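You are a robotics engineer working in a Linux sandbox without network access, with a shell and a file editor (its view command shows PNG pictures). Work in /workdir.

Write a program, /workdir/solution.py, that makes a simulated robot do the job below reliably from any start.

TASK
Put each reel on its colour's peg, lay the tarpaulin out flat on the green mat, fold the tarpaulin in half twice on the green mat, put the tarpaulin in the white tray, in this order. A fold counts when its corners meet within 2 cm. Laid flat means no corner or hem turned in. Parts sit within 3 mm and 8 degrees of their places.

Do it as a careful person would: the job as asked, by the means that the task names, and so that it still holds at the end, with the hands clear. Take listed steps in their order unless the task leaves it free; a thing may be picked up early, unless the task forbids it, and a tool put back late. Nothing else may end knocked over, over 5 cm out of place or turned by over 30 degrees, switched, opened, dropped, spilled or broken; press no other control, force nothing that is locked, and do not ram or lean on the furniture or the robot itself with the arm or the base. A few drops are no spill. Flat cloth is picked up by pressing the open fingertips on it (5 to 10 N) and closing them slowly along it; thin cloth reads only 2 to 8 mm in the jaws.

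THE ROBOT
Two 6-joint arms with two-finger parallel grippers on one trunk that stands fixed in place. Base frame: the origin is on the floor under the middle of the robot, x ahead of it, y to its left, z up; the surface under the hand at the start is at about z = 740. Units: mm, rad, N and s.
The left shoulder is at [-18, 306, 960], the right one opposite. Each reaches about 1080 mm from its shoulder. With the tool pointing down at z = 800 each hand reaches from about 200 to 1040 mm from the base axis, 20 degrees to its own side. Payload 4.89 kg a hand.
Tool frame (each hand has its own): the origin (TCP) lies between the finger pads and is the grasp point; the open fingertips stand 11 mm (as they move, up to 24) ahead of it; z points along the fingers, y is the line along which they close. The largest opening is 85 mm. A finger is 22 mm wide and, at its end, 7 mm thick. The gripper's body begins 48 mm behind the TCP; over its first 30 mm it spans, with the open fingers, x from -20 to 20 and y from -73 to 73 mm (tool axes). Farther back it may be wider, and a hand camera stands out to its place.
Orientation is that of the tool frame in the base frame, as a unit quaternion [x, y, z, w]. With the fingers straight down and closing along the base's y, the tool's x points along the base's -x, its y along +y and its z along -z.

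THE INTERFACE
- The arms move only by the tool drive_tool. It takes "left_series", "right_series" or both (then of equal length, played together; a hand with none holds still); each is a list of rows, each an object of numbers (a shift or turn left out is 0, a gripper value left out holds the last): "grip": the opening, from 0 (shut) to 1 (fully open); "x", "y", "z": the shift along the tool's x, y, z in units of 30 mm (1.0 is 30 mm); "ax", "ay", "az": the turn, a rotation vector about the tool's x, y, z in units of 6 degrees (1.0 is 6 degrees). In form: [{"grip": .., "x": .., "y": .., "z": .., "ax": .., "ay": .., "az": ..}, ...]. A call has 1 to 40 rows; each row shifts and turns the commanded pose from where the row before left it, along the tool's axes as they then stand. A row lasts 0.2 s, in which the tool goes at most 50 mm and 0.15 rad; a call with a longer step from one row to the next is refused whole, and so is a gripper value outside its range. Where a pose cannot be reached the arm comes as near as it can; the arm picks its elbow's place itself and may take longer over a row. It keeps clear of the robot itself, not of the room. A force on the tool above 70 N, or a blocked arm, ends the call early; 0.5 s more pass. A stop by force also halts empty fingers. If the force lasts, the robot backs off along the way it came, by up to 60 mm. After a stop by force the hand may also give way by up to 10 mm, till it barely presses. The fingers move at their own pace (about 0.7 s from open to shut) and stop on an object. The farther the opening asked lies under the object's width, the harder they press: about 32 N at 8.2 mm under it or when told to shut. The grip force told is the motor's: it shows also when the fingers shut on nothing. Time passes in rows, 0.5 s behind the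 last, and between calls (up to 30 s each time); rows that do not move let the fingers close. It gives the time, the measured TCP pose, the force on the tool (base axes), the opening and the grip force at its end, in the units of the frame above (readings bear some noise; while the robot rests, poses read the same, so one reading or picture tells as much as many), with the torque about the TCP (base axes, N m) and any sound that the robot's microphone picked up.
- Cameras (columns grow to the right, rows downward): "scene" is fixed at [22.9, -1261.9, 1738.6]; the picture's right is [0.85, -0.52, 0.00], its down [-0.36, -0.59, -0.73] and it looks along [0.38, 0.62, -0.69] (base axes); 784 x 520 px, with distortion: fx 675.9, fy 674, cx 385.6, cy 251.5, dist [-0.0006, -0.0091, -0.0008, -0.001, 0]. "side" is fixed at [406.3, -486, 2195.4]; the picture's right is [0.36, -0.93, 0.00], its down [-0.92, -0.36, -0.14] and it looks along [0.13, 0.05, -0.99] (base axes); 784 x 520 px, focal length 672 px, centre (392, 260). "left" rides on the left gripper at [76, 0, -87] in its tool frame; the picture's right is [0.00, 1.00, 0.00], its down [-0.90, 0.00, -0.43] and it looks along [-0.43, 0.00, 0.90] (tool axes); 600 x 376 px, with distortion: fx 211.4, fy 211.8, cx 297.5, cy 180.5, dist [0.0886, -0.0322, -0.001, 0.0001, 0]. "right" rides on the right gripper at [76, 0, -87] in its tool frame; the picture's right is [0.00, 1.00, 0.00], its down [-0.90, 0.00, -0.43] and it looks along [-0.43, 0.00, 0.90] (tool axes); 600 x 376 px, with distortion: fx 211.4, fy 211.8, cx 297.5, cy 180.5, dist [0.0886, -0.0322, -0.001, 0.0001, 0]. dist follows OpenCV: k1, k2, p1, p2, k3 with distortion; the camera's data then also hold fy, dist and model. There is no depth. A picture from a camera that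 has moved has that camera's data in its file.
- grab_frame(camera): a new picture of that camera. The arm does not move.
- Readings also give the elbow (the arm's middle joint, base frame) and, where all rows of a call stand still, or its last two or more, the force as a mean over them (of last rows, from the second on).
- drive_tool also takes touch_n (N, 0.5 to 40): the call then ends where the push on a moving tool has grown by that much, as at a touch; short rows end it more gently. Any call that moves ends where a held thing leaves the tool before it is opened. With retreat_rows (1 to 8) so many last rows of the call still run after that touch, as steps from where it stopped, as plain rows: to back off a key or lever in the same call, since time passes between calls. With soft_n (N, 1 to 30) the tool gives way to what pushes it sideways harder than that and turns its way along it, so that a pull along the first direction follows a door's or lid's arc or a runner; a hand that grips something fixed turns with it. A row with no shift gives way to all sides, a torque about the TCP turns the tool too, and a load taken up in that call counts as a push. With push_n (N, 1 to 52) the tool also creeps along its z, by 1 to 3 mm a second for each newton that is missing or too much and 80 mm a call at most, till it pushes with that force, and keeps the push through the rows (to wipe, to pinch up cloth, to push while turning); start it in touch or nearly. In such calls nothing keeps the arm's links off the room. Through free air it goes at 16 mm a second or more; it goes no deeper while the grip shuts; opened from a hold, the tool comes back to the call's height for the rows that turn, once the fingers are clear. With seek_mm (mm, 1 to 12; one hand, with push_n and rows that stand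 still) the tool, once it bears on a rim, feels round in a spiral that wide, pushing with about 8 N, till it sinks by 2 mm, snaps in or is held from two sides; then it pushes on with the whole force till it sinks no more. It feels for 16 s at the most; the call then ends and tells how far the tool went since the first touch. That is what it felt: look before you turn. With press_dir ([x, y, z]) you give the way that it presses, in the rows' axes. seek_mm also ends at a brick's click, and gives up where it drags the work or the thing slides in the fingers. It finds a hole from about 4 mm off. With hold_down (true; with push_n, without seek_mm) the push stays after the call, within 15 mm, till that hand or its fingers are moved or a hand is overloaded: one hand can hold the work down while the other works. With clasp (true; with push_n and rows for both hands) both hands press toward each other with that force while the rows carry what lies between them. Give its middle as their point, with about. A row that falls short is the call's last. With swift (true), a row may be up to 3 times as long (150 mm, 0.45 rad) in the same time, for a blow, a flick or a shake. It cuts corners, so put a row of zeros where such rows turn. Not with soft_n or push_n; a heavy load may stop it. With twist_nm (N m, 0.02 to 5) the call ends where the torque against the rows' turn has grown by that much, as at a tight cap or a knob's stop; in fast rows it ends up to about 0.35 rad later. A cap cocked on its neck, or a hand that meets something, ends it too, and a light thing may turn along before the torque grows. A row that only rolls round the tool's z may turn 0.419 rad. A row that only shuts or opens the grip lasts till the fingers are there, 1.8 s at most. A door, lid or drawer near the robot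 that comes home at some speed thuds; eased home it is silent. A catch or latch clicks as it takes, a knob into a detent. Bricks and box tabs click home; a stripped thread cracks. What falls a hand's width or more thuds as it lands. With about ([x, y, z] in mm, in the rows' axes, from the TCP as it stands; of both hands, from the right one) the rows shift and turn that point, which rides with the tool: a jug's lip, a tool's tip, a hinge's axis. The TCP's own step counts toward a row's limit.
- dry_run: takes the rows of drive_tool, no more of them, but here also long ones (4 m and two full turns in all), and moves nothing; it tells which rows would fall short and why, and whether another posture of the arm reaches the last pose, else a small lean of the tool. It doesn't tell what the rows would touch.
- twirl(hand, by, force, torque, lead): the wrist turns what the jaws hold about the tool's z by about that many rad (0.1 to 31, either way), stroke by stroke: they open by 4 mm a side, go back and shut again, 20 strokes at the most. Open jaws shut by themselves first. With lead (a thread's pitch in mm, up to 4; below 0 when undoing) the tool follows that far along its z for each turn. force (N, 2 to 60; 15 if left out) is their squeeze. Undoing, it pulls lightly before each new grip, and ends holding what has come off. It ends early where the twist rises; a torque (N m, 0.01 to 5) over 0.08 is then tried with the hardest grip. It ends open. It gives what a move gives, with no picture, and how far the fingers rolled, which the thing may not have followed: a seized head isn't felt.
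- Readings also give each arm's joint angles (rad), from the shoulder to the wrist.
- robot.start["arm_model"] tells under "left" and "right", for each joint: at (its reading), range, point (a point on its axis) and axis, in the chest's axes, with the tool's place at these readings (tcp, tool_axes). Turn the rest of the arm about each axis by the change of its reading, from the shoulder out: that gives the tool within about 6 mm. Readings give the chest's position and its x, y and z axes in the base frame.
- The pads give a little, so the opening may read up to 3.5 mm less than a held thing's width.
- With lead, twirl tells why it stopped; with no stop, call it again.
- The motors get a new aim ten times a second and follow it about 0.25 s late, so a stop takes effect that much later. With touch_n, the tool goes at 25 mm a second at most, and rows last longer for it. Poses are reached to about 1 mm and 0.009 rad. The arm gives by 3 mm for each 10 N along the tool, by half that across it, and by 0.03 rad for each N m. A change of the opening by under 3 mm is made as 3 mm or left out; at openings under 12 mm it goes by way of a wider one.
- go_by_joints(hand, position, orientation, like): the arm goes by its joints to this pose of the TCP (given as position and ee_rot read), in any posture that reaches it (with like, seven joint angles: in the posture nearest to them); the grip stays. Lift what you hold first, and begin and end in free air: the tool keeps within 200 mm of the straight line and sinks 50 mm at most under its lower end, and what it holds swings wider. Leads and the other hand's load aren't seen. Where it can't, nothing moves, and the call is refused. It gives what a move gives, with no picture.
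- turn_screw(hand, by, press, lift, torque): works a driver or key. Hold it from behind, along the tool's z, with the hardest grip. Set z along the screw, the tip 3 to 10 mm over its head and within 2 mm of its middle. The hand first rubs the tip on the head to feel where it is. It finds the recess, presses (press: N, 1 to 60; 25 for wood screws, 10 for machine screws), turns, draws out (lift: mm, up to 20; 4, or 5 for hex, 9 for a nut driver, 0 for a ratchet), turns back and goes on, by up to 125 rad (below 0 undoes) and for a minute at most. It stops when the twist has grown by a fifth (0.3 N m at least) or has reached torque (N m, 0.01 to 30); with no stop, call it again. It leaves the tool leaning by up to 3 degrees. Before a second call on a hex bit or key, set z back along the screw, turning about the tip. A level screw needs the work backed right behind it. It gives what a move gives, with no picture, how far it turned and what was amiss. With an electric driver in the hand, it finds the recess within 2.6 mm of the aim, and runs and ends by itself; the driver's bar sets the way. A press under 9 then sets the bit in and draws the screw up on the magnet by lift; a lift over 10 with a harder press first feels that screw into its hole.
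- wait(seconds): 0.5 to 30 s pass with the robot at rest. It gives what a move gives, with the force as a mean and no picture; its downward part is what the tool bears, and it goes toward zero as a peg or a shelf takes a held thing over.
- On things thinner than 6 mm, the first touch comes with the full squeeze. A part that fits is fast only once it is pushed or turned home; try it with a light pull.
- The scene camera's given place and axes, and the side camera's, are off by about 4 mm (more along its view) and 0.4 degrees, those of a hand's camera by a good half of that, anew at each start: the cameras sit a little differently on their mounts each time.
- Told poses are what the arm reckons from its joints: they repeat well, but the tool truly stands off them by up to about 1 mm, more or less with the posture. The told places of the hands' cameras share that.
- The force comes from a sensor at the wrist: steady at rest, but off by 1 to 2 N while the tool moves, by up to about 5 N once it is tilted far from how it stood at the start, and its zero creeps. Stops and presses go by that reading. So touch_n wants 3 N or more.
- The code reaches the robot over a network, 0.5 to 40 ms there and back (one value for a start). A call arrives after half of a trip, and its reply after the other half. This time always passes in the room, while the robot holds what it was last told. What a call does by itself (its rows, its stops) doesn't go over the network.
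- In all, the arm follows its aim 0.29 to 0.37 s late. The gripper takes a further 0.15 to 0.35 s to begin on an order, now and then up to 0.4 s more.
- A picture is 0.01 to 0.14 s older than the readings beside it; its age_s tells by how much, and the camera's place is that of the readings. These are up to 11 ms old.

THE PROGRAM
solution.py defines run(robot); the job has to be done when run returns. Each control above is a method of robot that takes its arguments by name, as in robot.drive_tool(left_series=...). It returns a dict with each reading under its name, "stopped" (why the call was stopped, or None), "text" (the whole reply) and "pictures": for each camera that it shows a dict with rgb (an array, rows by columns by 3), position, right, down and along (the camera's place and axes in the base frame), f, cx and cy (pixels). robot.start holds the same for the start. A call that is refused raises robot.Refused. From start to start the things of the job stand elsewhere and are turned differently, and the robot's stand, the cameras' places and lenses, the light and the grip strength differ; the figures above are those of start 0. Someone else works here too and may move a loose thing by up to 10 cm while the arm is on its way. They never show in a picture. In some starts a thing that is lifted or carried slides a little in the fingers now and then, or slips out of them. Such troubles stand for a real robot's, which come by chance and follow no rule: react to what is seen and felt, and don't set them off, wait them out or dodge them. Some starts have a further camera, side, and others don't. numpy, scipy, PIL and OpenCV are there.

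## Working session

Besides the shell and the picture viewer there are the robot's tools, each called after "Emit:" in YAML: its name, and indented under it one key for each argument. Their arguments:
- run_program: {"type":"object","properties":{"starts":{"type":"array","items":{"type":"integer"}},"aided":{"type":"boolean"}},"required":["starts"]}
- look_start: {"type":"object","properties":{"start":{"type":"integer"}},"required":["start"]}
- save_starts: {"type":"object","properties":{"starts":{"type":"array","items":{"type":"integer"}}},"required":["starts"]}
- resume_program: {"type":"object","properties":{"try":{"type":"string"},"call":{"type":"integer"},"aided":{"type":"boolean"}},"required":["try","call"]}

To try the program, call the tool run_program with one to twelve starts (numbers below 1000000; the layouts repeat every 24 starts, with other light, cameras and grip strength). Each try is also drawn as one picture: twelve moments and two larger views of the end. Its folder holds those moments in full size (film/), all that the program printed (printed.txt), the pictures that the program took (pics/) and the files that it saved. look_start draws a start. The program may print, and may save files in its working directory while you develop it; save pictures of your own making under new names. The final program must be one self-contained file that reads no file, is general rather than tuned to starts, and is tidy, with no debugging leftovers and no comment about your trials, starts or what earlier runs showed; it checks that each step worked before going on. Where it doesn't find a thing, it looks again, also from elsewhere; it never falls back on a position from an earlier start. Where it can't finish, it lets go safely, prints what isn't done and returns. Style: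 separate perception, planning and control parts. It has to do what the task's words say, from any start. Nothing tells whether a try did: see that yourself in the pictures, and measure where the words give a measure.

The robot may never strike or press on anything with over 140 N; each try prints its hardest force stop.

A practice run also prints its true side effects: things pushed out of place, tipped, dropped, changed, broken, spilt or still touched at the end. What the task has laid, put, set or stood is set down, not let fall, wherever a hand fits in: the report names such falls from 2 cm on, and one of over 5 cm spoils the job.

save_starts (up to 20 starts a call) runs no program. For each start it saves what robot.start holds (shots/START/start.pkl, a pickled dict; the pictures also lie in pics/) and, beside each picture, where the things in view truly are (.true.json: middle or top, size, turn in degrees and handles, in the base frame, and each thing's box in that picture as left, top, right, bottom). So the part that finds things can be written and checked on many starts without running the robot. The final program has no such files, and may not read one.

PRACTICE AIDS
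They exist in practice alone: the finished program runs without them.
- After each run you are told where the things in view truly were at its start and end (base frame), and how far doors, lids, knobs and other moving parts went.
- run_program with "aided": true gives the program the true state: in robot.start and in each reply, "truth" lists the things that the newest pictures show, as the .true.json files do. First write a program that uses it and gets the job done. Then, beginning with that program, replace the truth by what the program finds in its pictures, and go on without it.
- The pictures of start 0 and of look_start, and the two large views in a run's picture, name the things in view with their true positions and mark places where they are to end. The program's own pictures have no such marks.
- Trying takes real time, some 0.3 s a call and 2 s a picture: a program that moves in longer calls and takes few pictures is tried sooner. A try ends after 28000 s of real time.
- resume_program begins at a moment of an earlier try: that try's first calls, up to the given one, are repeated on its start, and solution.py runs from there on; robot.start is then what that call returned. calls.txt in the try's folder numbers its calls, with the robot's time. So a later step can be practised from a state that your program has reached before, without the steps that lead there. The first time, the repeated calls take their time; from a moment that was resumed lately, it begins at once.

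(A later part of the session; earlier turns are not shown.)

```bash
cd /workdir; cat dev/src/d_control.py
```

```text
# ======================================================================
# Control
# ======================================================================

SLIDE_FORCE = 5.0
CLOSING_ROWS = 6
RELEASE_OPENING = 26.0
SHALLOW_GRIP = 14.0
PINCH_FORCE = 7.0
TENSION = 2.5
LAY_STEP = 18
LAYER_READING = 0.83


def rows_along(starts, paths, step):
    """Rows for drive_tool that take the hands through their poses together, at most step mm a row."""
    rows = {hand: [] for hand in paths}
    now = dict(starts)
    for goals in zip(*paths.values()):
        goals = dict(zip(paths, goals))
        spins = {hand: Rotation.from_matrix(now[hand].R.T @ goal.R).as_rotvec() for hand, goal in goals.items()}
        count = max(math.ceil(max(length(goal.p - now[hand].p) / step, length(spins[hand]) / 0.141, 1))
                    for hand, goal in goals.items())
        for hand, goal in goals.items():
            axes, shift, spin = now[hand].R, (goal.p - now[hand].p) / count, spins[hand] / count
            for _ in range(count):
                values = [*(axes.T @ shift / 30), *(np.degrees(spin) / 6)]
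                rows[hand].append(dict(zip(('x', 'y', 'z', 'ax', 'ay', 'az'), map(float, values))))
                axes = axes @ turn(spin)
        now = goals
    return rows


class Rig:
    """The robot's hands and cameras."""

    def __init__(self, robot):
        self.robot = robot
        self.readings = dict(robot.start)
        self.mounts = {}
        self.space = None

    def pose(self, hand):
        return Pose(np.array(self.readings[f'{hand}_position'], float),
                    Rotation.from_quat(self.readings[f'{hand}_ee_rot']).as_matrix())

    def opening(self, hand):
        return self.readings[f'{hand}_opening']

    def force(self, hand):
        return np.array(self.readings[f'{hand}_force'], float)

    def tips(self, hand):
        pose = self.pose(hand)
        return pose.p + pose.R[:, 2] * finger_length(self.opening(hand))

    def view(self, camera):
        reply = self.robot.grab_frame(camera=camera)
        self.readings.update(reply)
        return View(camera, reply['pictures'][camera]).remounted(self.mounts.get(camera, np.zeros(6)))

    def drive(self, rows, **options):
        """Play the rows; returns why they were stopped, or None."""
        for first in range(0, len(next(iter(rows.values()))), 40):
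            series = {f'{hand}_series': part[first:first + 40] for hand, part in rows.items()}
            self.readings.update(self.robot.drive_tool(**series, **options))
            if self.readings['stopped']:
                return self.readings['stopped']
        return None

    def follow(self, paths, step=40.0, opening=None, **options):
        rows = rows_along({hand: self.pose(hand) for hand in paths}, paths, step)
        if opening is not None:
            for part in rows.values():
                part[0]['grip'] = opening / FULL_OPENING
        return self.drive(rows, **options)

    def keeps_to(self, paths, step):
        """Follow the paths; returns whether the hands got to their ends."""
        return not self.follow(paths, step) and self.miss({hand: path[-1] for hand, path in paths.items()}) < 10

    def hold_still(self, hands, rows, **options):
        return self.drive({hand: [{'x': 0.0} for _ in range(rows)] for hand in hands}, **options)

    def grip(self, hands, opening, **options):
        return self.drive({hand: [{'grip': opening / FULL_OPENING}] for hand in hands}, **options)

    def rise(self, hands, opening=None):
        """Straight up till the fingertips are clear of everything on the table."""
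        heights = {hand: max(0.0, PEG_TOP_Z + 25 - self.tips(hand)[2]) for hand in hands}
        if max(heights.values()) > 8:
            self.follow({hand: [raised(self.pose(hand), heights[hand])] for hand in hands}, 25, opening)

    def travel(self, goals, opening=None):
        """Go through free air to {hand: pose}, with the other arm out of the way."""
        routes = self.space.routes({hand: self.pose(hand) for hand in goals}, goals)
        if len(goals) == 1:
            self.make_room(*next(iter(routes.items())))
        elif min(self.space.gap(dict(zip(routes, poses))) for poses in zip(*routes.values())) < 5:
            for hand in goals:
                self.park(hand, [self.pose(other_hand(hand))])
            routes = self.space.routes({hand: self.pose(hand) for hand in goals}, goals)
        stopped = self.follow(routes, opening=opening)
        if not stopped and self.miss(goals) > 4:
            stopped = self.follow({hand: [goal] for hand, goal in goals.items()})
        if stopped or self.miss(goals) > 4:
            raise Failed(stopped or 'a hand did not get to its place')

    def miss(self, goals):
        return max(length(self.pose(hand).p - goal.p) for hand, goal in goals.items())

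    def make_room(self, hand, poses, room=50):
        """Park the other arm if it is near these poses of hand."""
        other = other_hand(hand)
        idle = self.pose(other)
        if min(self.space.gap({hand: pose, other: idle}) for pose in poses) < room or idle.p[2] < TABLE_Z + 220:
            self.park(other, poses + [self.pose(hand)])

    def park(self, hand, other_poses):
        self.rise([hand])
        now = self.pose(hand)
        goal = self.space.parking(hand, now, other_hand(hand), other_poses)
        self.follow(self.space.routes({hand: now}, {hand: goal}), opening=FULL_OPENING)

    def look(self, hands, point, height, yaw, ahead=0.0):
        """A picture of point from above, by the first of the hands that gets there, or None."""
        for hand in hands:
            pose = self.space.look_pose(hand, point, height, yaw, ahead)
            if pose:
                self.rise(HANDS)
                self.travel({hand: pose}, FULL_OPENING)
                return self.view(hand)
        return None

    def press(self, poses, opening, force):
        """Set the open fingertips on the cloth at {hand: pose} and press."""
        self.travel({hand: raised(pose, 62) for hand, pose in poses.items()}, opening)
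        if self.follow({hand: [raised(pose, 5)] for hand, pose in poses.items()}, 20):
            raise Failed('a hand met something on its way down to the tarpaulin')
        for _ in range(5):
            self.hold_still(poses, 4, push_n=force)
            if all(-self.force(hand) @ pose.R[:, 2] > 0.6 * force for hand, pose in poses.items()):
                return
        raise Failed('the fingertips did not come to bear on the tarpaulin')

    def slide(self, plan):
        if len(plan.paths) == 1:
            self.make_room(*next(iter(plan.paths.items())))
        self.press({hand: poses[0] for hand, poses in plan.paths.items()}, SLIDE_OPENING, SLIDE_FORCE)
        paths = {hand: [Pose(at_height(pose.p, self.pose(hand).p[2]), pose.R) for pose in poses[1:]]
                 for hand, poses in plan.paths.items()}
        self.follow(paths, 16, push_n=SLIDE_FORCE)
        self.rise(paths)

    def pinch(self, plan):
        """Gather the cloth between the fingers; returns whether every hand holds it."""
        self.press({hand: raised(tips_at(spot, plan.axes[hand], FOLD_OPENING), 11 * abs(plan.axes[hand][2, 0]))
                    for hand, spot in plan.spots.items()}, FOLD_OPENING, PINCH_FORCE)
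        openings = np.linspace(FOLD_OPENING, 0, CLOSING_ROWS + 1)[1:]
        rows = [{'grip': float(opening / FULL_OPENING), 'x': 0.001} for opening in openings] + [{'x': 0.0}] * 3
        self.drive({hand: rows for hand in plan.spots}, push_n=PINCH_FORCE)
        return self.holds_cloth(plan.spots)

    def holds_cloth(self, hands, least=1.2):
        return all(least < self.opening(hand) < 14 for hand in hands)

    def unpinch(self, plan):
        """Spread the gathered cloth out again and let go of it."""
        rows = [{'grip': float(opening / FULL_OPENING), 'x': 0.001}
                for opening in np.linspace(0, FOLD_OPENING, 6)[1:]] + [{'x': 0.0}] * 3
        self.drive({hand: rows for hand in plan.spots}, push_n=SLIDE_FORCE)
        self.rise(plan.spots)

    def tauten(self, spots):
        """Move the hands apart till the cloth between them is taut; returns the shift of each."""
        middle = np.mean(list(spots.values()), 0)
        outward = {hand: unit(spot - middle) for hand, spot in spots.items()}
        starts = {hand: self.pose(hand) for hand in spots}
        shift = 0.0
        while shift < 7 and -np.mean([self.force(hand) @ way for hand, way in outward.items()]) < TENSION:
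            shift += 1.0
            self.follow({hand: [Pose(start.p + shift * outward[hand], start.R)] for hand, start in starts.items()})
        return {hand: shift * way for hand, way in outward.items()}

    def carry(self, paths):
        """Take the held cloth along the paths, with a halt before it comes down; returns whether it is still held.

        If it is not, the hands go back the way they came.
        """
        paths = {hand: [self.pose(hand)] + path for hand, path in paths.items()}
        lead = next(iter(paths))
        points = np.array([pose.p for pose in paths[lead]])
        halt = np.flatnonzero(points[:, 2] > points[:, 2].max() - 5)[-1] + 1
        for part in (slice(1, halt), slice(halt, None)):
            if not (self.keeps_to({hand: path[part] for hand, path in paths.items()}, LAY_STEP)
                    and self.holds_cloth(paths)):
                away = np.linalg.norm(points - self.pose(lead).p, axis=1)
                leg = np.argmin(away[:-1] + away[1:] - np.linalg.norm(np.diff(points, axis=0), axis=1))
                self.follow({hand: path[leg::-1] for hand, path in paths.items()}, LAY_STEP)
                return False
        return True

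    def tent(self, plan):
        """Lift the pinched cloth a little and draw it taut; returns the paths for the rest of the track."""
        paths = {hand: track_poses(at_height(self.tips(hand), spot[2]), self.pose(hand).R, plan.direction, plan.track)
                 for hand, spot in plan.spots.items()}
        if self.follow({hand: path[:1] for hand, path in paths.items()}, LAY_STEP) or not self.holds_cloth(paths):
            return None
        shifts = self.tauten(plan.spots)
        return {hand: [Pose(pose.p + shifts[hand], pose.R) for pose in path[1:]] for hand, path in paths.items()}

    def put_back(self, plan):
        """Lower the pinched cloth to where it was taken, and let go of it."""
        self.follow({hand: [raised(self.pose(hand), MAT_Z + 12 - self.tips(hand)[2])] for hand in plan.spots}, 15)
        self.grip(plan.spots, FOLD_OPENING)
        self.rise(plan.spots)

    def let_slip(self, hands, opening):
        """Open the leaning fingers a little and draw them back, so that the cloth's end sinks flat."""
        self.grip(hands, opening)
        poses = {hand: self.pose(hand) for hand in hands}
        self.follow({hand: [Pose(pose.p - 70 * pose.R[:, 2], pose.R)] for hand, pose in poses.items()}, 12)

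    def reaches(self, poses):
        """Whether the hands get to {hand: pose} without meeting the robot's own body."""
        for hand, pose in poses.items():
            rows = rows_along({hand: self.pose(hand)}, {hand: [pose]}, 50)[hand]
            short = re.search(r'short: row ([\d, ]*\d)', self.robot.dry_run(**{f'{hand}_series': rows})['text'])
            if short and int(short[1].split()[-1]) == len(rows):
                return False
        return True

    def take_hem(self, plan, layers):
        """Scoop up the hem that juts out over the table's edge; returns whether so many layers are held."""
        stations = scoop(plan.grasp)
        self.rise(HANDS)
        if len(plan.grips) == 1:
            self.make_room(*next(iter(hem_paths(plan.grips, stations + plan.stations).items())))
        self.travel({hand: path[0] for hand, path in hem_paths(plan.grips, stations).items()}, FULL_OPENING)
        for part, step in ((stations[1:3], 15), (stations[3:], 8)):
            if not self.keeps_to(hem_paths(plan.grips, part), step):
                raise Failed('a hand did not get under the hem')
        self.work_jaws(plan.grips, closing(plan.grasp)[1:])
        return self.holds_cloth(plan.grips, layers * LAYER_READING)

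    def leave_hem(self, plan):
        """Undo take_hem."""
        self.work_jaws(plan.grips, closing(plan.grasp)[-2::-1])
        self.follow(hem_paths(plan.grips, scoop(plan.grasp)[-2::-1]), 15)

    def work_jaws(self, grips, stations):
        rows = rows_along({hand: self.pose(hand) for hand in grips}, hem_paths(grips, stations), 20)
        for part in rows.values():
            for row, station in zip(part, stations):
                row['grip'] = station.opening / FULL_OPENING
            part += [{'x': 0.0}] * 2
        self.drive(rows)

    def take_reel(self, hand, pose, opening=REEL_OPENING, spare=3.0):
        """Come down on the reel, grip it and lift it; a touch may stop the hand up to spare mm short of pose."""
        lift = REEL_CARRY_Z - MAT_Z - REEL_HEIGHT / 2
        self.travel({hand: raised(pose, lift)}, opening)
        self.follow({hand: [pose]}, 12, touch_n=8)
        short = self.pose(hand).p[2] - pose.p[2]
        if short < spare:
            self.grip([hand], REEL_GRIP)
        gripped = self.holds_reel(hand)
        if not gripped:
            self.grip([hand], opening)
        if self.follow({hand: [raised(pose, lift + short)]}, 20) or not self.holds_reel(hand):
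            raise Failed('it slipped out of the fingers' if gripped else 'the fingers missed it')

    def holds_reel(self, hand):
        return REEL_HEIGHT - 2.5 < self.opening(hand) < 2 * REEL_RADIUS + 3

    def holds_reel_by_its_ends(self, hand):
        return self.opening(hand) < REEL_HEIGHT + 1

    def seat_reel(self, hand, pose):
        """Lower the reel over the peg, feeling for it if need be; returns whether it went all the way down."""
        above = Pose(at_height(pose.p, self.pose(hand).p[2]), pose.R)
        self.travel({hand: above})
        self.follow({hand: [above]})
        for attempt in range(4):
            self.follow({hand: [raised(pose, -3)]}, 5, touch_n=4 + attempt)
            left = self.pose(hand).p[2] - pose.p[2]
            if left < 4 or not self.holds_reel(hand):
                return left < 4
            if attempt == 1 and left > PEG_TOP_Z - TRAY_FLOOR_Z - 4:
                self.hold_still([hand], 3, push_n=6, seek_mm=4, press_dir=list(-pose.R[2]))
        return False

    def set_down(self, hand, pose=None):
        """Lower what the hand holds, over pose if one is given, till it touches; let go and rise."""
        if pose:
            self.travel({hand: Pose(at_height(pose.p, self.pose(hand).p[2]), pose.R)})
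            self.follow({hand: [raised(pose, SHALLOW_GRIP + 6)]}, 15)
        self.follow({hand: [raised(self.pose(hand), MAT_Z - self.tips(hand)[2])]}, 6, touch_n=3)
        self.grip([hand], REEL_RELEASE + 6)
        self.rise([hand])


def other_hand(hand):
    return HANDS[1 - HANDS.index(hand)]
```

```bash
cd /workdir; cat dev/src/e_job.py
```

```text
# ======================================================================
# The job
# ======================================================================

FLAT = 10.0
EVEN = 18.0
MET = 8.0
SIZE_TOLERANCE = 25.0
HEM_RELEASE = 20.0


class Job:
    """The steps of the job, each checked before the next begins."""

    def __init__(self, robot):
        self.rig = Rig(robot)
        self.space = self.hands = self.tray = self.pegs = self.tarp = self.sheet = self.edge = None
        self.open_side = self.lower_shift = None
        self.reels = {}
        self.vain_places = {colour: [] for colour in COLOURS}
        self.seated = set()
        self.tried = []
        self.folds_done = 0

    def steps(self):
        return ([('finding the mat, the tray and the reels', self.survey)]
                + [(f'the {colour} reel on its peg', lambda colour=colour: self.put_on_peg(colour))
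                   for colour in COLOURS]
                + [('laying the tarpaulin out', self.lay_out), ('the first fold', self.fold),
                   ('the second fold', self.fold_again), ('the tarpaulin in the tray', self.stow)])

    # ---- looking

    def search(self, find, point, height, what, yaw=None):
        """Look down at point, and then from places around it, till find(view) gives something."""
        mat = self.space.mat
        yaw = mat.angle if yaw is None else yaw
        for a, b, rise in ((0, 0, 1.0), (-60, 40, 1.15), (60, -60, 1.15), (0, -140, 1.3), (-120, 0, 1.3)):
            spot = at_height(point + a * mat.u + b * mat.v, MAT_Z)
            view = self.rig.look(self.hands, spot, rise * height, yaw, ahead=0.19 * height)
            found = None if view is None else find(view)
            if found is not None:
                return found
        raise Failed(f'{what} was not found')

    def survey(self):
        start = self.rig.robot.start
        views = [View(camera, picture) for camera, picture in start['pictures'].items()]
        found = find_mat(views) or find_mat(views + [self.rig.view(camera) for camera in start['pictures']])
        if not found:
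            raise Failed('the mat was not found')
        self.space = self.rig.space = Workspace(start, *found)
        self.hands = self.space.hands_near(self.space.mat.centre)

        def overview(view):
            found = find_mat([view])
            pegs = found and find_pegs(view, found[0].grown(330))
            tray = pegs and find_tray(view, pegs)
            return (view, found, pegs, tray) if tray else None

        self.rig.make_room(self.hands[0], [self.rig.pose(self.hands[0])], 400)
        view, found, self.pegs, self.tray = self.search(overview, self.space.mat.centre, 470, 'the tray')
        self.space = self.rig.space = Workspace(start, *found)
        self.tarp = found[1]
        self.note_reels(view, self.space.mat.grown(120))
        for hand in self.hands[::-1]:
            if not self.calibrate(hand):
                self.locate_tray()
                self.calibrate(hand)

    def locate_tray(self):
        near = self.tray.outline.at(-70, 0)

        def tray_and_pegs(view):
            pegs = find_pegs(view, Rect(near, self.space.mat.angle, (600, 500)))
            tray = pegs and find_tray(view, pegs)
            return (tray, pegs) if tray else None

        self.tray, self.pegs = self.search(tray_and_pegs, near, 340, 'the tray')

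    def note_reels(self, view, area):
        for colour in set(COLOURS) - self.seated:
            place = find_reel(view, area, colour, self.pegs, self.vain_places[colour])
            if place is not None:
                self.reels[colour] = place

    def calibrate(self, hand):
        """Learn how the hand's camera sits on its mount, from the pegs' discs seen from four sides."""
        facing = bearing(self.tray.outline.centre - self.space.arms[hand].base)
        sightings = []
        for yaw in facing + np.radians([135, 45, -45, -135]):
            view = self.rig.look([hand], min(self.pegs.values(), key=heading(yaw).dot), 175, yaw)
            for colour in COLOURS if view else ():
                disc = find_round_top(view, at_height(self.pegs[colour], TRAY_FLOOR_Z), colour, DISC_RADIUS, 20)
                if disc:
                    sightings.append((view, colour, *disc))
        fit = fit_mount(sightings)
        if fit:
            self.rig.mounts[hand] = fit[0]
            self.pegs.update(fit[1])
        return bool(fit)

    # ---- the reels

    def put_on_peg(self, colour):
        for _ in range(8):
            try:
                square, centre = self.inspect_reel(colour)
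                plan = centre is not None and self.reel_plan(colour)
                if plan:
                    return self.carry_reel(colour, plan)
                self.rescue(colour, square, centre is not None)
            except Failed as failure:
                print(f'The {colour} reel: {failure}.')
                self.reels.pop(colour, None)
                self.rig.rise(HANDS)
        raise Failed(f'the {colour} reel could not be put on its peg')

    def reel_plan(self, colour):
        """The plan for taking the reel straight to its peg, or None."""
        if self.tray.outline.margin(self.reels[colour]) > 0:
            return None
        others = [place for name, place in self.reels.items() if name != colour]
        return plan_reel(self.space, self.hands, self.reels[colour], self.pegs[colour], others, self.tray)

    def inspect_reel(self, colour):
        """Look at the reel from close by; returns the square it covers, and its centre if it stands upright."""
        mat = self.space.mat

        def reel_in(view):
            self.note_reels(view, Rect(mat.at(60, -90), mat.angle, (520, 900)))
            return self.reels.get(colour)

        if colour not in self.reels:
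            try:
                self.search(reel_in, mat.at(0, -130), 470, 'it')
            except Failed:
                self.vain_places[colour].clear()
                raise
        for _ in range(3):
            guess, plan = at_height(self.reels[colour], MAT_Z + REEL_HEIGHT), self.reel_plan(colour)
            view = self.rig.look([plan.hand] if plan else self.hands, guess, 145, plan.yaw if plan else mat.angle)
            if view is None:
                raise Failed('no hand gets near it')
            del self.reels[colour]
            self.note_reels(view, Rect(guess, 0.0, (280, 280)))
            top = find_round_top(view, guess, colour, REEL_RADIUS, 20)
            square = None if top else find_fallen_reel(view, guess, colour, self.pegs, self.seated)
            top = top or square and find_circle(view, at_height(square.centre, guess[2] + 1), REEL_RADIUS)
            if top:
                self.reels[colour] = centre = at_height(top[0], MAT_Z + REEL_HEIGHT / 2)
                return Rect(centre, 0.0, (2 * REEL_RADIUS,) * 2), centre
            if square:
                self.reels[colour] = square.centre
                if apart(square.centre, guess) < 12:
                    return square, None
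            if colour not in self.reels:
                break
        self.vain_places[colour].append(guess)
        raise Failed('it is no longer where it was seen')

    def rescue(self, colour, square, upright):
        """Bring a reel that is far off, in the tray or on its side to the middle of the mat, and stand it up."""
        rig = self.rig
        columns = [(peg, REEL_RADIUS if name in self.seated else PEG_RADIUS) for name, peg in self.pegs.items()]
        columns += [(place, REEL_RADIUS + 3) for name, place in self.reels.items() if name != colour]
        plan = plan_rescue(self.space, self.hands, square, upright, columns, self.tray, self.tried)
        if plan is None:
            raise Failed('the fingers cannot get round it')
        hand, pose = plan.hand, rescue_pose(plan.place, plan.yaw, plan.lean)
        self.tried.append(plan.pick)
        rig.take_reel(hand, plan.pick, plan.opening, SHALLOW_GRIP)
        self.tried.clear()
        if not upright and not plan.lean:
            if rig.holds_reel_by_its_ends(hand):
                quarter = math.copysign(math.pi / 2, wrap(self.space.arms[hand].facing(pose) - plan.yaw))
                rig.set_down(hand, rescue_pose(plan.place, plan.yaw + quarter))
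                rig.take_reel(hand, pose)
            rig.travel({hand: Pose(at_height(pose.p, rig.pose(hand).p[2]), pose.R)})
            pose = rescue_pose(plan.place, plan.yaw, TIPPING_LEAN)
        rig.set_down(hand, pose)
        self.reels[colour] = plan.place

    def carry_reel(self, colour, plan):
        rig = self.rig
        pick = reel_pose(self.reels[colour], plan.pick_axes)
        rig.take_reel(plan.hand, pick)
        try:
            self.seat(colour, plan)
        except Failed:
            if rig.holds_reel(plan.hand):
                rig.rise([plan.hand])
                rig.set_down(plan.hand, pick)
                self.locate_tray()
            raise
        self.seated.add(colour)
        del self.reels[colour]

    def seat(self, colour, plan):
        rig, peg = self.rig, at_height(self.pegs[colour], TRAY_FLOOR_Z)
        rig.travel({plan.hand: camera_over(peg, reel_pose(at_height(peg, REEL_CARRY_Z), plan.place_axes))})
        disc = find_round_top(rig.view(plan.hand), peg, colour, DISC_RADIUS, 20)
        if not disc:
            raise Failed('its peg is not where it was seen')
        self.pegs[colour] = peg = disc[0]
        if not rig.seat_reel(plan.hand, reel_pose(peg + REEL_HEIGHT / 2 * UP, plan.place_axes)):
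            raise Failed('it did not go down over the peg')
        rig.grip([plan.hand], REEL_RELEASE)
        rig.rise([plan.hand])
        if not reel_is_seated(rig.view(plan.hand), peg, colour):
            raise Failed('it is not seen on its peg')

    # ---- the tarpaulin

    def measure(self, expected):
        """Look at the tarpaulin as a whole."""
        def whole_sheet(view):
            sheet = find_sheet(view, expected, MAT_Z + 1.5 * 2 ** self.folds_done)
            return sheet if sheet and view.project(sheet.rect.grown(8).corners() + MAT_Z * UP)[1].all() else None

        depth = np.ptp(self.space.mat.local(expected.corners())[:, 0])
        self.sheet = self.search(whole_sheet, expected.centre, 1.15 * depth + 85, 'the tarpaulin')

    def slide(self, plan):
        if not plan:
            raise Failed('the hands cannot reach the tarpaulin where they would have to')
        self.rig.slide(plan)
        self.measure(plan.result)

    def arrange(self):
        """Smooth and move the sheet till it lies flat on the mat where both hands can fold it; returns that plan."""
        mat = self.space.mat
        for _ in range(12):
            short = slack(self.sheet.corners, TARP_SIZE).max(1)
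            on_mat = mat.margin(self.sheet.corners) > 2
            stretch = short.max() > FLAT and plan_stretch(self.space, self.sheet, TARP_SIZE, short.argmax())
            fold = on_mat and short.max() <= FLAT and plan_fold(self.space, self.sheet)
            if fold:
                return fold
            place = not stretch and place_for_fold(self.space, self.sheet.rect)
            self.slide(stretch or place and plan_pull(self.space, self.sheet.rect, place))
        raise Failed('it does not lie flat on the mat')

    def lay_out(self):
        mat = self.space.mat
        expected = Rect(self.tarp, mat.angle + math.pi / 2, TARP_SIZE)
        sheet = self.search(lambda view: find_sheet(view, expected, MAT_Z), mat.at(0, MAT_SIZE[1] / 2 - 40), 480,
                            'the tarpaulin')
        edge = sheet.corners[0] - sheet.corners[3]
        inward = left_of(unit(edge))
        rect = Rect((sheet.corners[0] + sheet.corners[3] + inward * TARP_SIZE[0]) / 2, bearing(inward), TARP_SIZE)
        place = place_for_fold(self.space, rect)
        self.slide(place and plan_pull(self.space, rect, place))
        self.arrange()

    def corner_gaps(self, plan):
        """How far apart the corners would come to lie, judged from the lifted fold; None if they are not seen."""
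        rig = self.rig
        tips = {hand: at_height(rig.tips(hand), MAT_Z + 1) for hand in HANDS}
        along = unit(tips['left'] - tips['right'])
        spread = self.sheet.rect.size[1] / 2 - FOLD_OPENING / 2 - 0.8 * plan.track[0][1]
        gaps = []
        for hand, outward in zip(HANDS, (along, -along)):
            view = rig.view(hand)
            corners = [find_corner(view, tips[hand] + 18 * outward + spread * side, unit(outward + side))
                       for side in (plan.direction, -plan.direction)]
            if any(corner is None for corner in corners):
                return None
            gaps.append([(corners[1] - corners[0]) @ along,
                         np.diff([abs((corner - tips[hand]) @ left_of(along)) for corner in corners])[0]])
        return np.array(gaps)

    def fold(self):
        rig = self.rig
        for _ in range(6):
            plan = self.arrange()
            if rig.pinch(plan):
                paths = rig.tent(plan)
                gaps = self.corner_gaps(plan) if paths else None
                if gaps is not None and np.linalg.norm(gaps, axis=1).max() < EVEN and rig.carry(paths):
                    rig.let_slip(HANDS, RELEASE_OPENING)
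                    self.open_side, self.lower_shift = -plan.direction, lower_layer_shift(self.sheet, plan.direction)
                    return self.check_fold(plan.result)
                rig.put_back(plan)
            else:
                rig.unpinch(plan)
            self.measure(self.sheet.rect)
        raise Failed('the hands got no even hold of the tarpaulin')

    def check_fold(self, expected):
        self.folds_done += 1
        self.measure(expected)
        self.check_shape(self.space.mat, 'on the mat')

    def check_shape(self, place, where):
        """The tarpaulin has to have the size that its folds give it, and to lie within place."""
        size = np.divide(TARP_SIZE, (self.folds_done, 2))
        if np.abs(np.sort(self.sheet.rect.size) - np.sort(size)).max() > SIZE_TOLERANCE:
            raise Failed(f'it does not lie neatly folded {where}')
        if place.margin(self.sheet.corners) < -15:
            raise Failed(f'it does not lie wholly {where}')

    def half_turn(self):
        self.slide(plan_half_turn(self.space, self.sheet.rect))
        self.open_side = -self.open_side

    def loose_side(self):
        """1 if the loose corners lie on the left, seen from the table's edge, and -1 if on the right."""
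        return 1 if self.open_side @ self.space.mat.v > 0 else -1

    def jut_out(self, flat, overhangs):
        """Slide the folded sheet, whose shape is that of flat, till its near hem juts out over the table's edge."""
        mat = self.space.mat
        room = (mat.size[1] - flat.rect.size[1]) / 2 - 18
        side = np.clip(mat.local(40 * left_of(heading(0)))[1], -room, room)
        if self.edge is None:
            self.edge = self.search(lambda view: find_table_edge(view, mat, side), mat.at(-mat.size[0] / 2, side), 300,
                                    "the table's edge")
        for _ in range(5):
            self.sheet = straightened(self.sheet, flat)
            depths, along = self.edge.local(self.sheet.corners[[0, 3]]).T
            if np.all(abs(depths + overhangs) < 4.5) and abs(along.mean() - side) < 15:
                return Station(self.edge.at(-SCOOP_GAP, along.mean(), TABLE_Z + 5), self.edge.angle, SCOOP_LEAN)
            now = self.sheet.rect
            self.slide(plan_shift(self.space, [now, over_the_edge(self.sheet, self.edge, side, overhangs)],
                                  min(0.0, 70 - now.size[0] / 2)))
        raise Failed("its hem does not come to lie along the table's edge")

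    def carry_by_hem(self, overhangs, plans):
        """Take all layers of the near hem at the table's edge, and carry it by the first usable of plans(grasp)."""
        rig = self.rig
        flat = self.sheet = sheet_facing(self.sheet, self.space.mat.u)
        for more in (0, 3, 6):
            grasp = self.jut_out(flat, overhangs + more)
            plan = next((plan for plan in plans(grasp)
                         if rig.reaches({hand: path[1] for hand, path in hem_paths(plan.grips, scoop(grasp)).items()})),
                        None)
            if plan is None:
                raise Failed("the hands cannot reach the hem at the table's edge")
            if rig.take_hem(plan, 2 ** self.folds_done) and rig.carry(hem_paths(plan.grips, plan.stations)):
                return plan
            print('The fingers did not hold the whole hem.')
            rig.leave_hem(plan)
            self.measure(self.sheet.rect)
        raise Failed('the fingers got no hold of its hem')

    def fold_again(self):
        if self.lower_shift @ self.space.mat.u > 2:
            self.half_turn()
        side = self.loose_side()
        plan = self.carry_by_hem(np.full(2, OVERHANG),
                                 lambda grasp: second_fold_plans(self.space, self.sheet, grasp, side))
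        for _ in range(2):
            offset = self.corner_offset(plan, side)
            if offset is None or length(offset) < MET:
                break
            plan = corrected(plan, *(0.7 * offset))
            if not self.rig.carry(hem_paths(plan.grips, plan.stations[-2:2:-1] + plan.stations[2:])):
                break
        self.rig.let_slip(plan.grips, HEM_RELEASE)
        landing, half = plan_landing(self.sheet, side), self.sheet.rect.size[0] / 2
        self.check_fold(Rect(landing.at(-half / 2, 0), landing.angle, (half, landing.size[1])))

    def corner_offset(self, plan, side):
        """How far the lower corner at side lies ahead and to the left of where the held one will fall.

        None where the camera of the hand that holds that corner has no steep view of it.
        """
        hand = 'left' if side > 0 else 'right'
        if len(plan.grips) == 1 or plan.grips[hand].slant > 0.46:
            return None
        held = Rect(self.rig.tips(hand), plan.stations[-1].angle, (0, 0))
        landing = held.at(flap(self.sheet, plan.grasp), side * HEM_INSET, MAT_Z + 2)
        corner = find_corner(self.rig.view(hand), landing, unit(held.u + side * held.v))
        return None if corner is None else held.local(corner) - held.local(landing)

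    def stow(self):
        self.half_turn()
        self.locate_tray()
        side, bay = self.loose_side(), self.tray.bay.facing(self.space.mat.u)
        plan = self.carry_by_hem(OVERHANG + np.array([7, 0])[::side],
                                 lambda grasp: stow_plans(self.space, self.sheet, grasp, side, bay))
        self.rig.let_slip(plan.grips, HEM_RELEASE - 4)
        self.measure(Rect(bay.centre, bay.angle, self.sheet.rect.size))
        self.check_shape(bay, 'in the tray')

    def let_go(self):
        """Set down whatever is held, and take both hands away."""
        if self.space is None:
            return
        for hand in HANDS:
            if 1.2 < self.rig.opening(hand) < REEL_RELEASE - 4:
                self.rig.set_down(hand)
        for hand in HANDS:
            self.rig.park(hand, [self.rig.pose(other_hand(hand))])


def run(robot):
    job = Job(robot)
    steps = job.steps()
    for number, (_, step) in enumerate(steps):
        try:
            step()
        except (Failed, robot.Refused) as failure:
            print(f'Stopped: {failure}.')
            print('Not done: ' + '; '.join(name for name, _ in steps[number:]) + '.')
            break
    else:
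        print('Done.')
    job.let_go()
```

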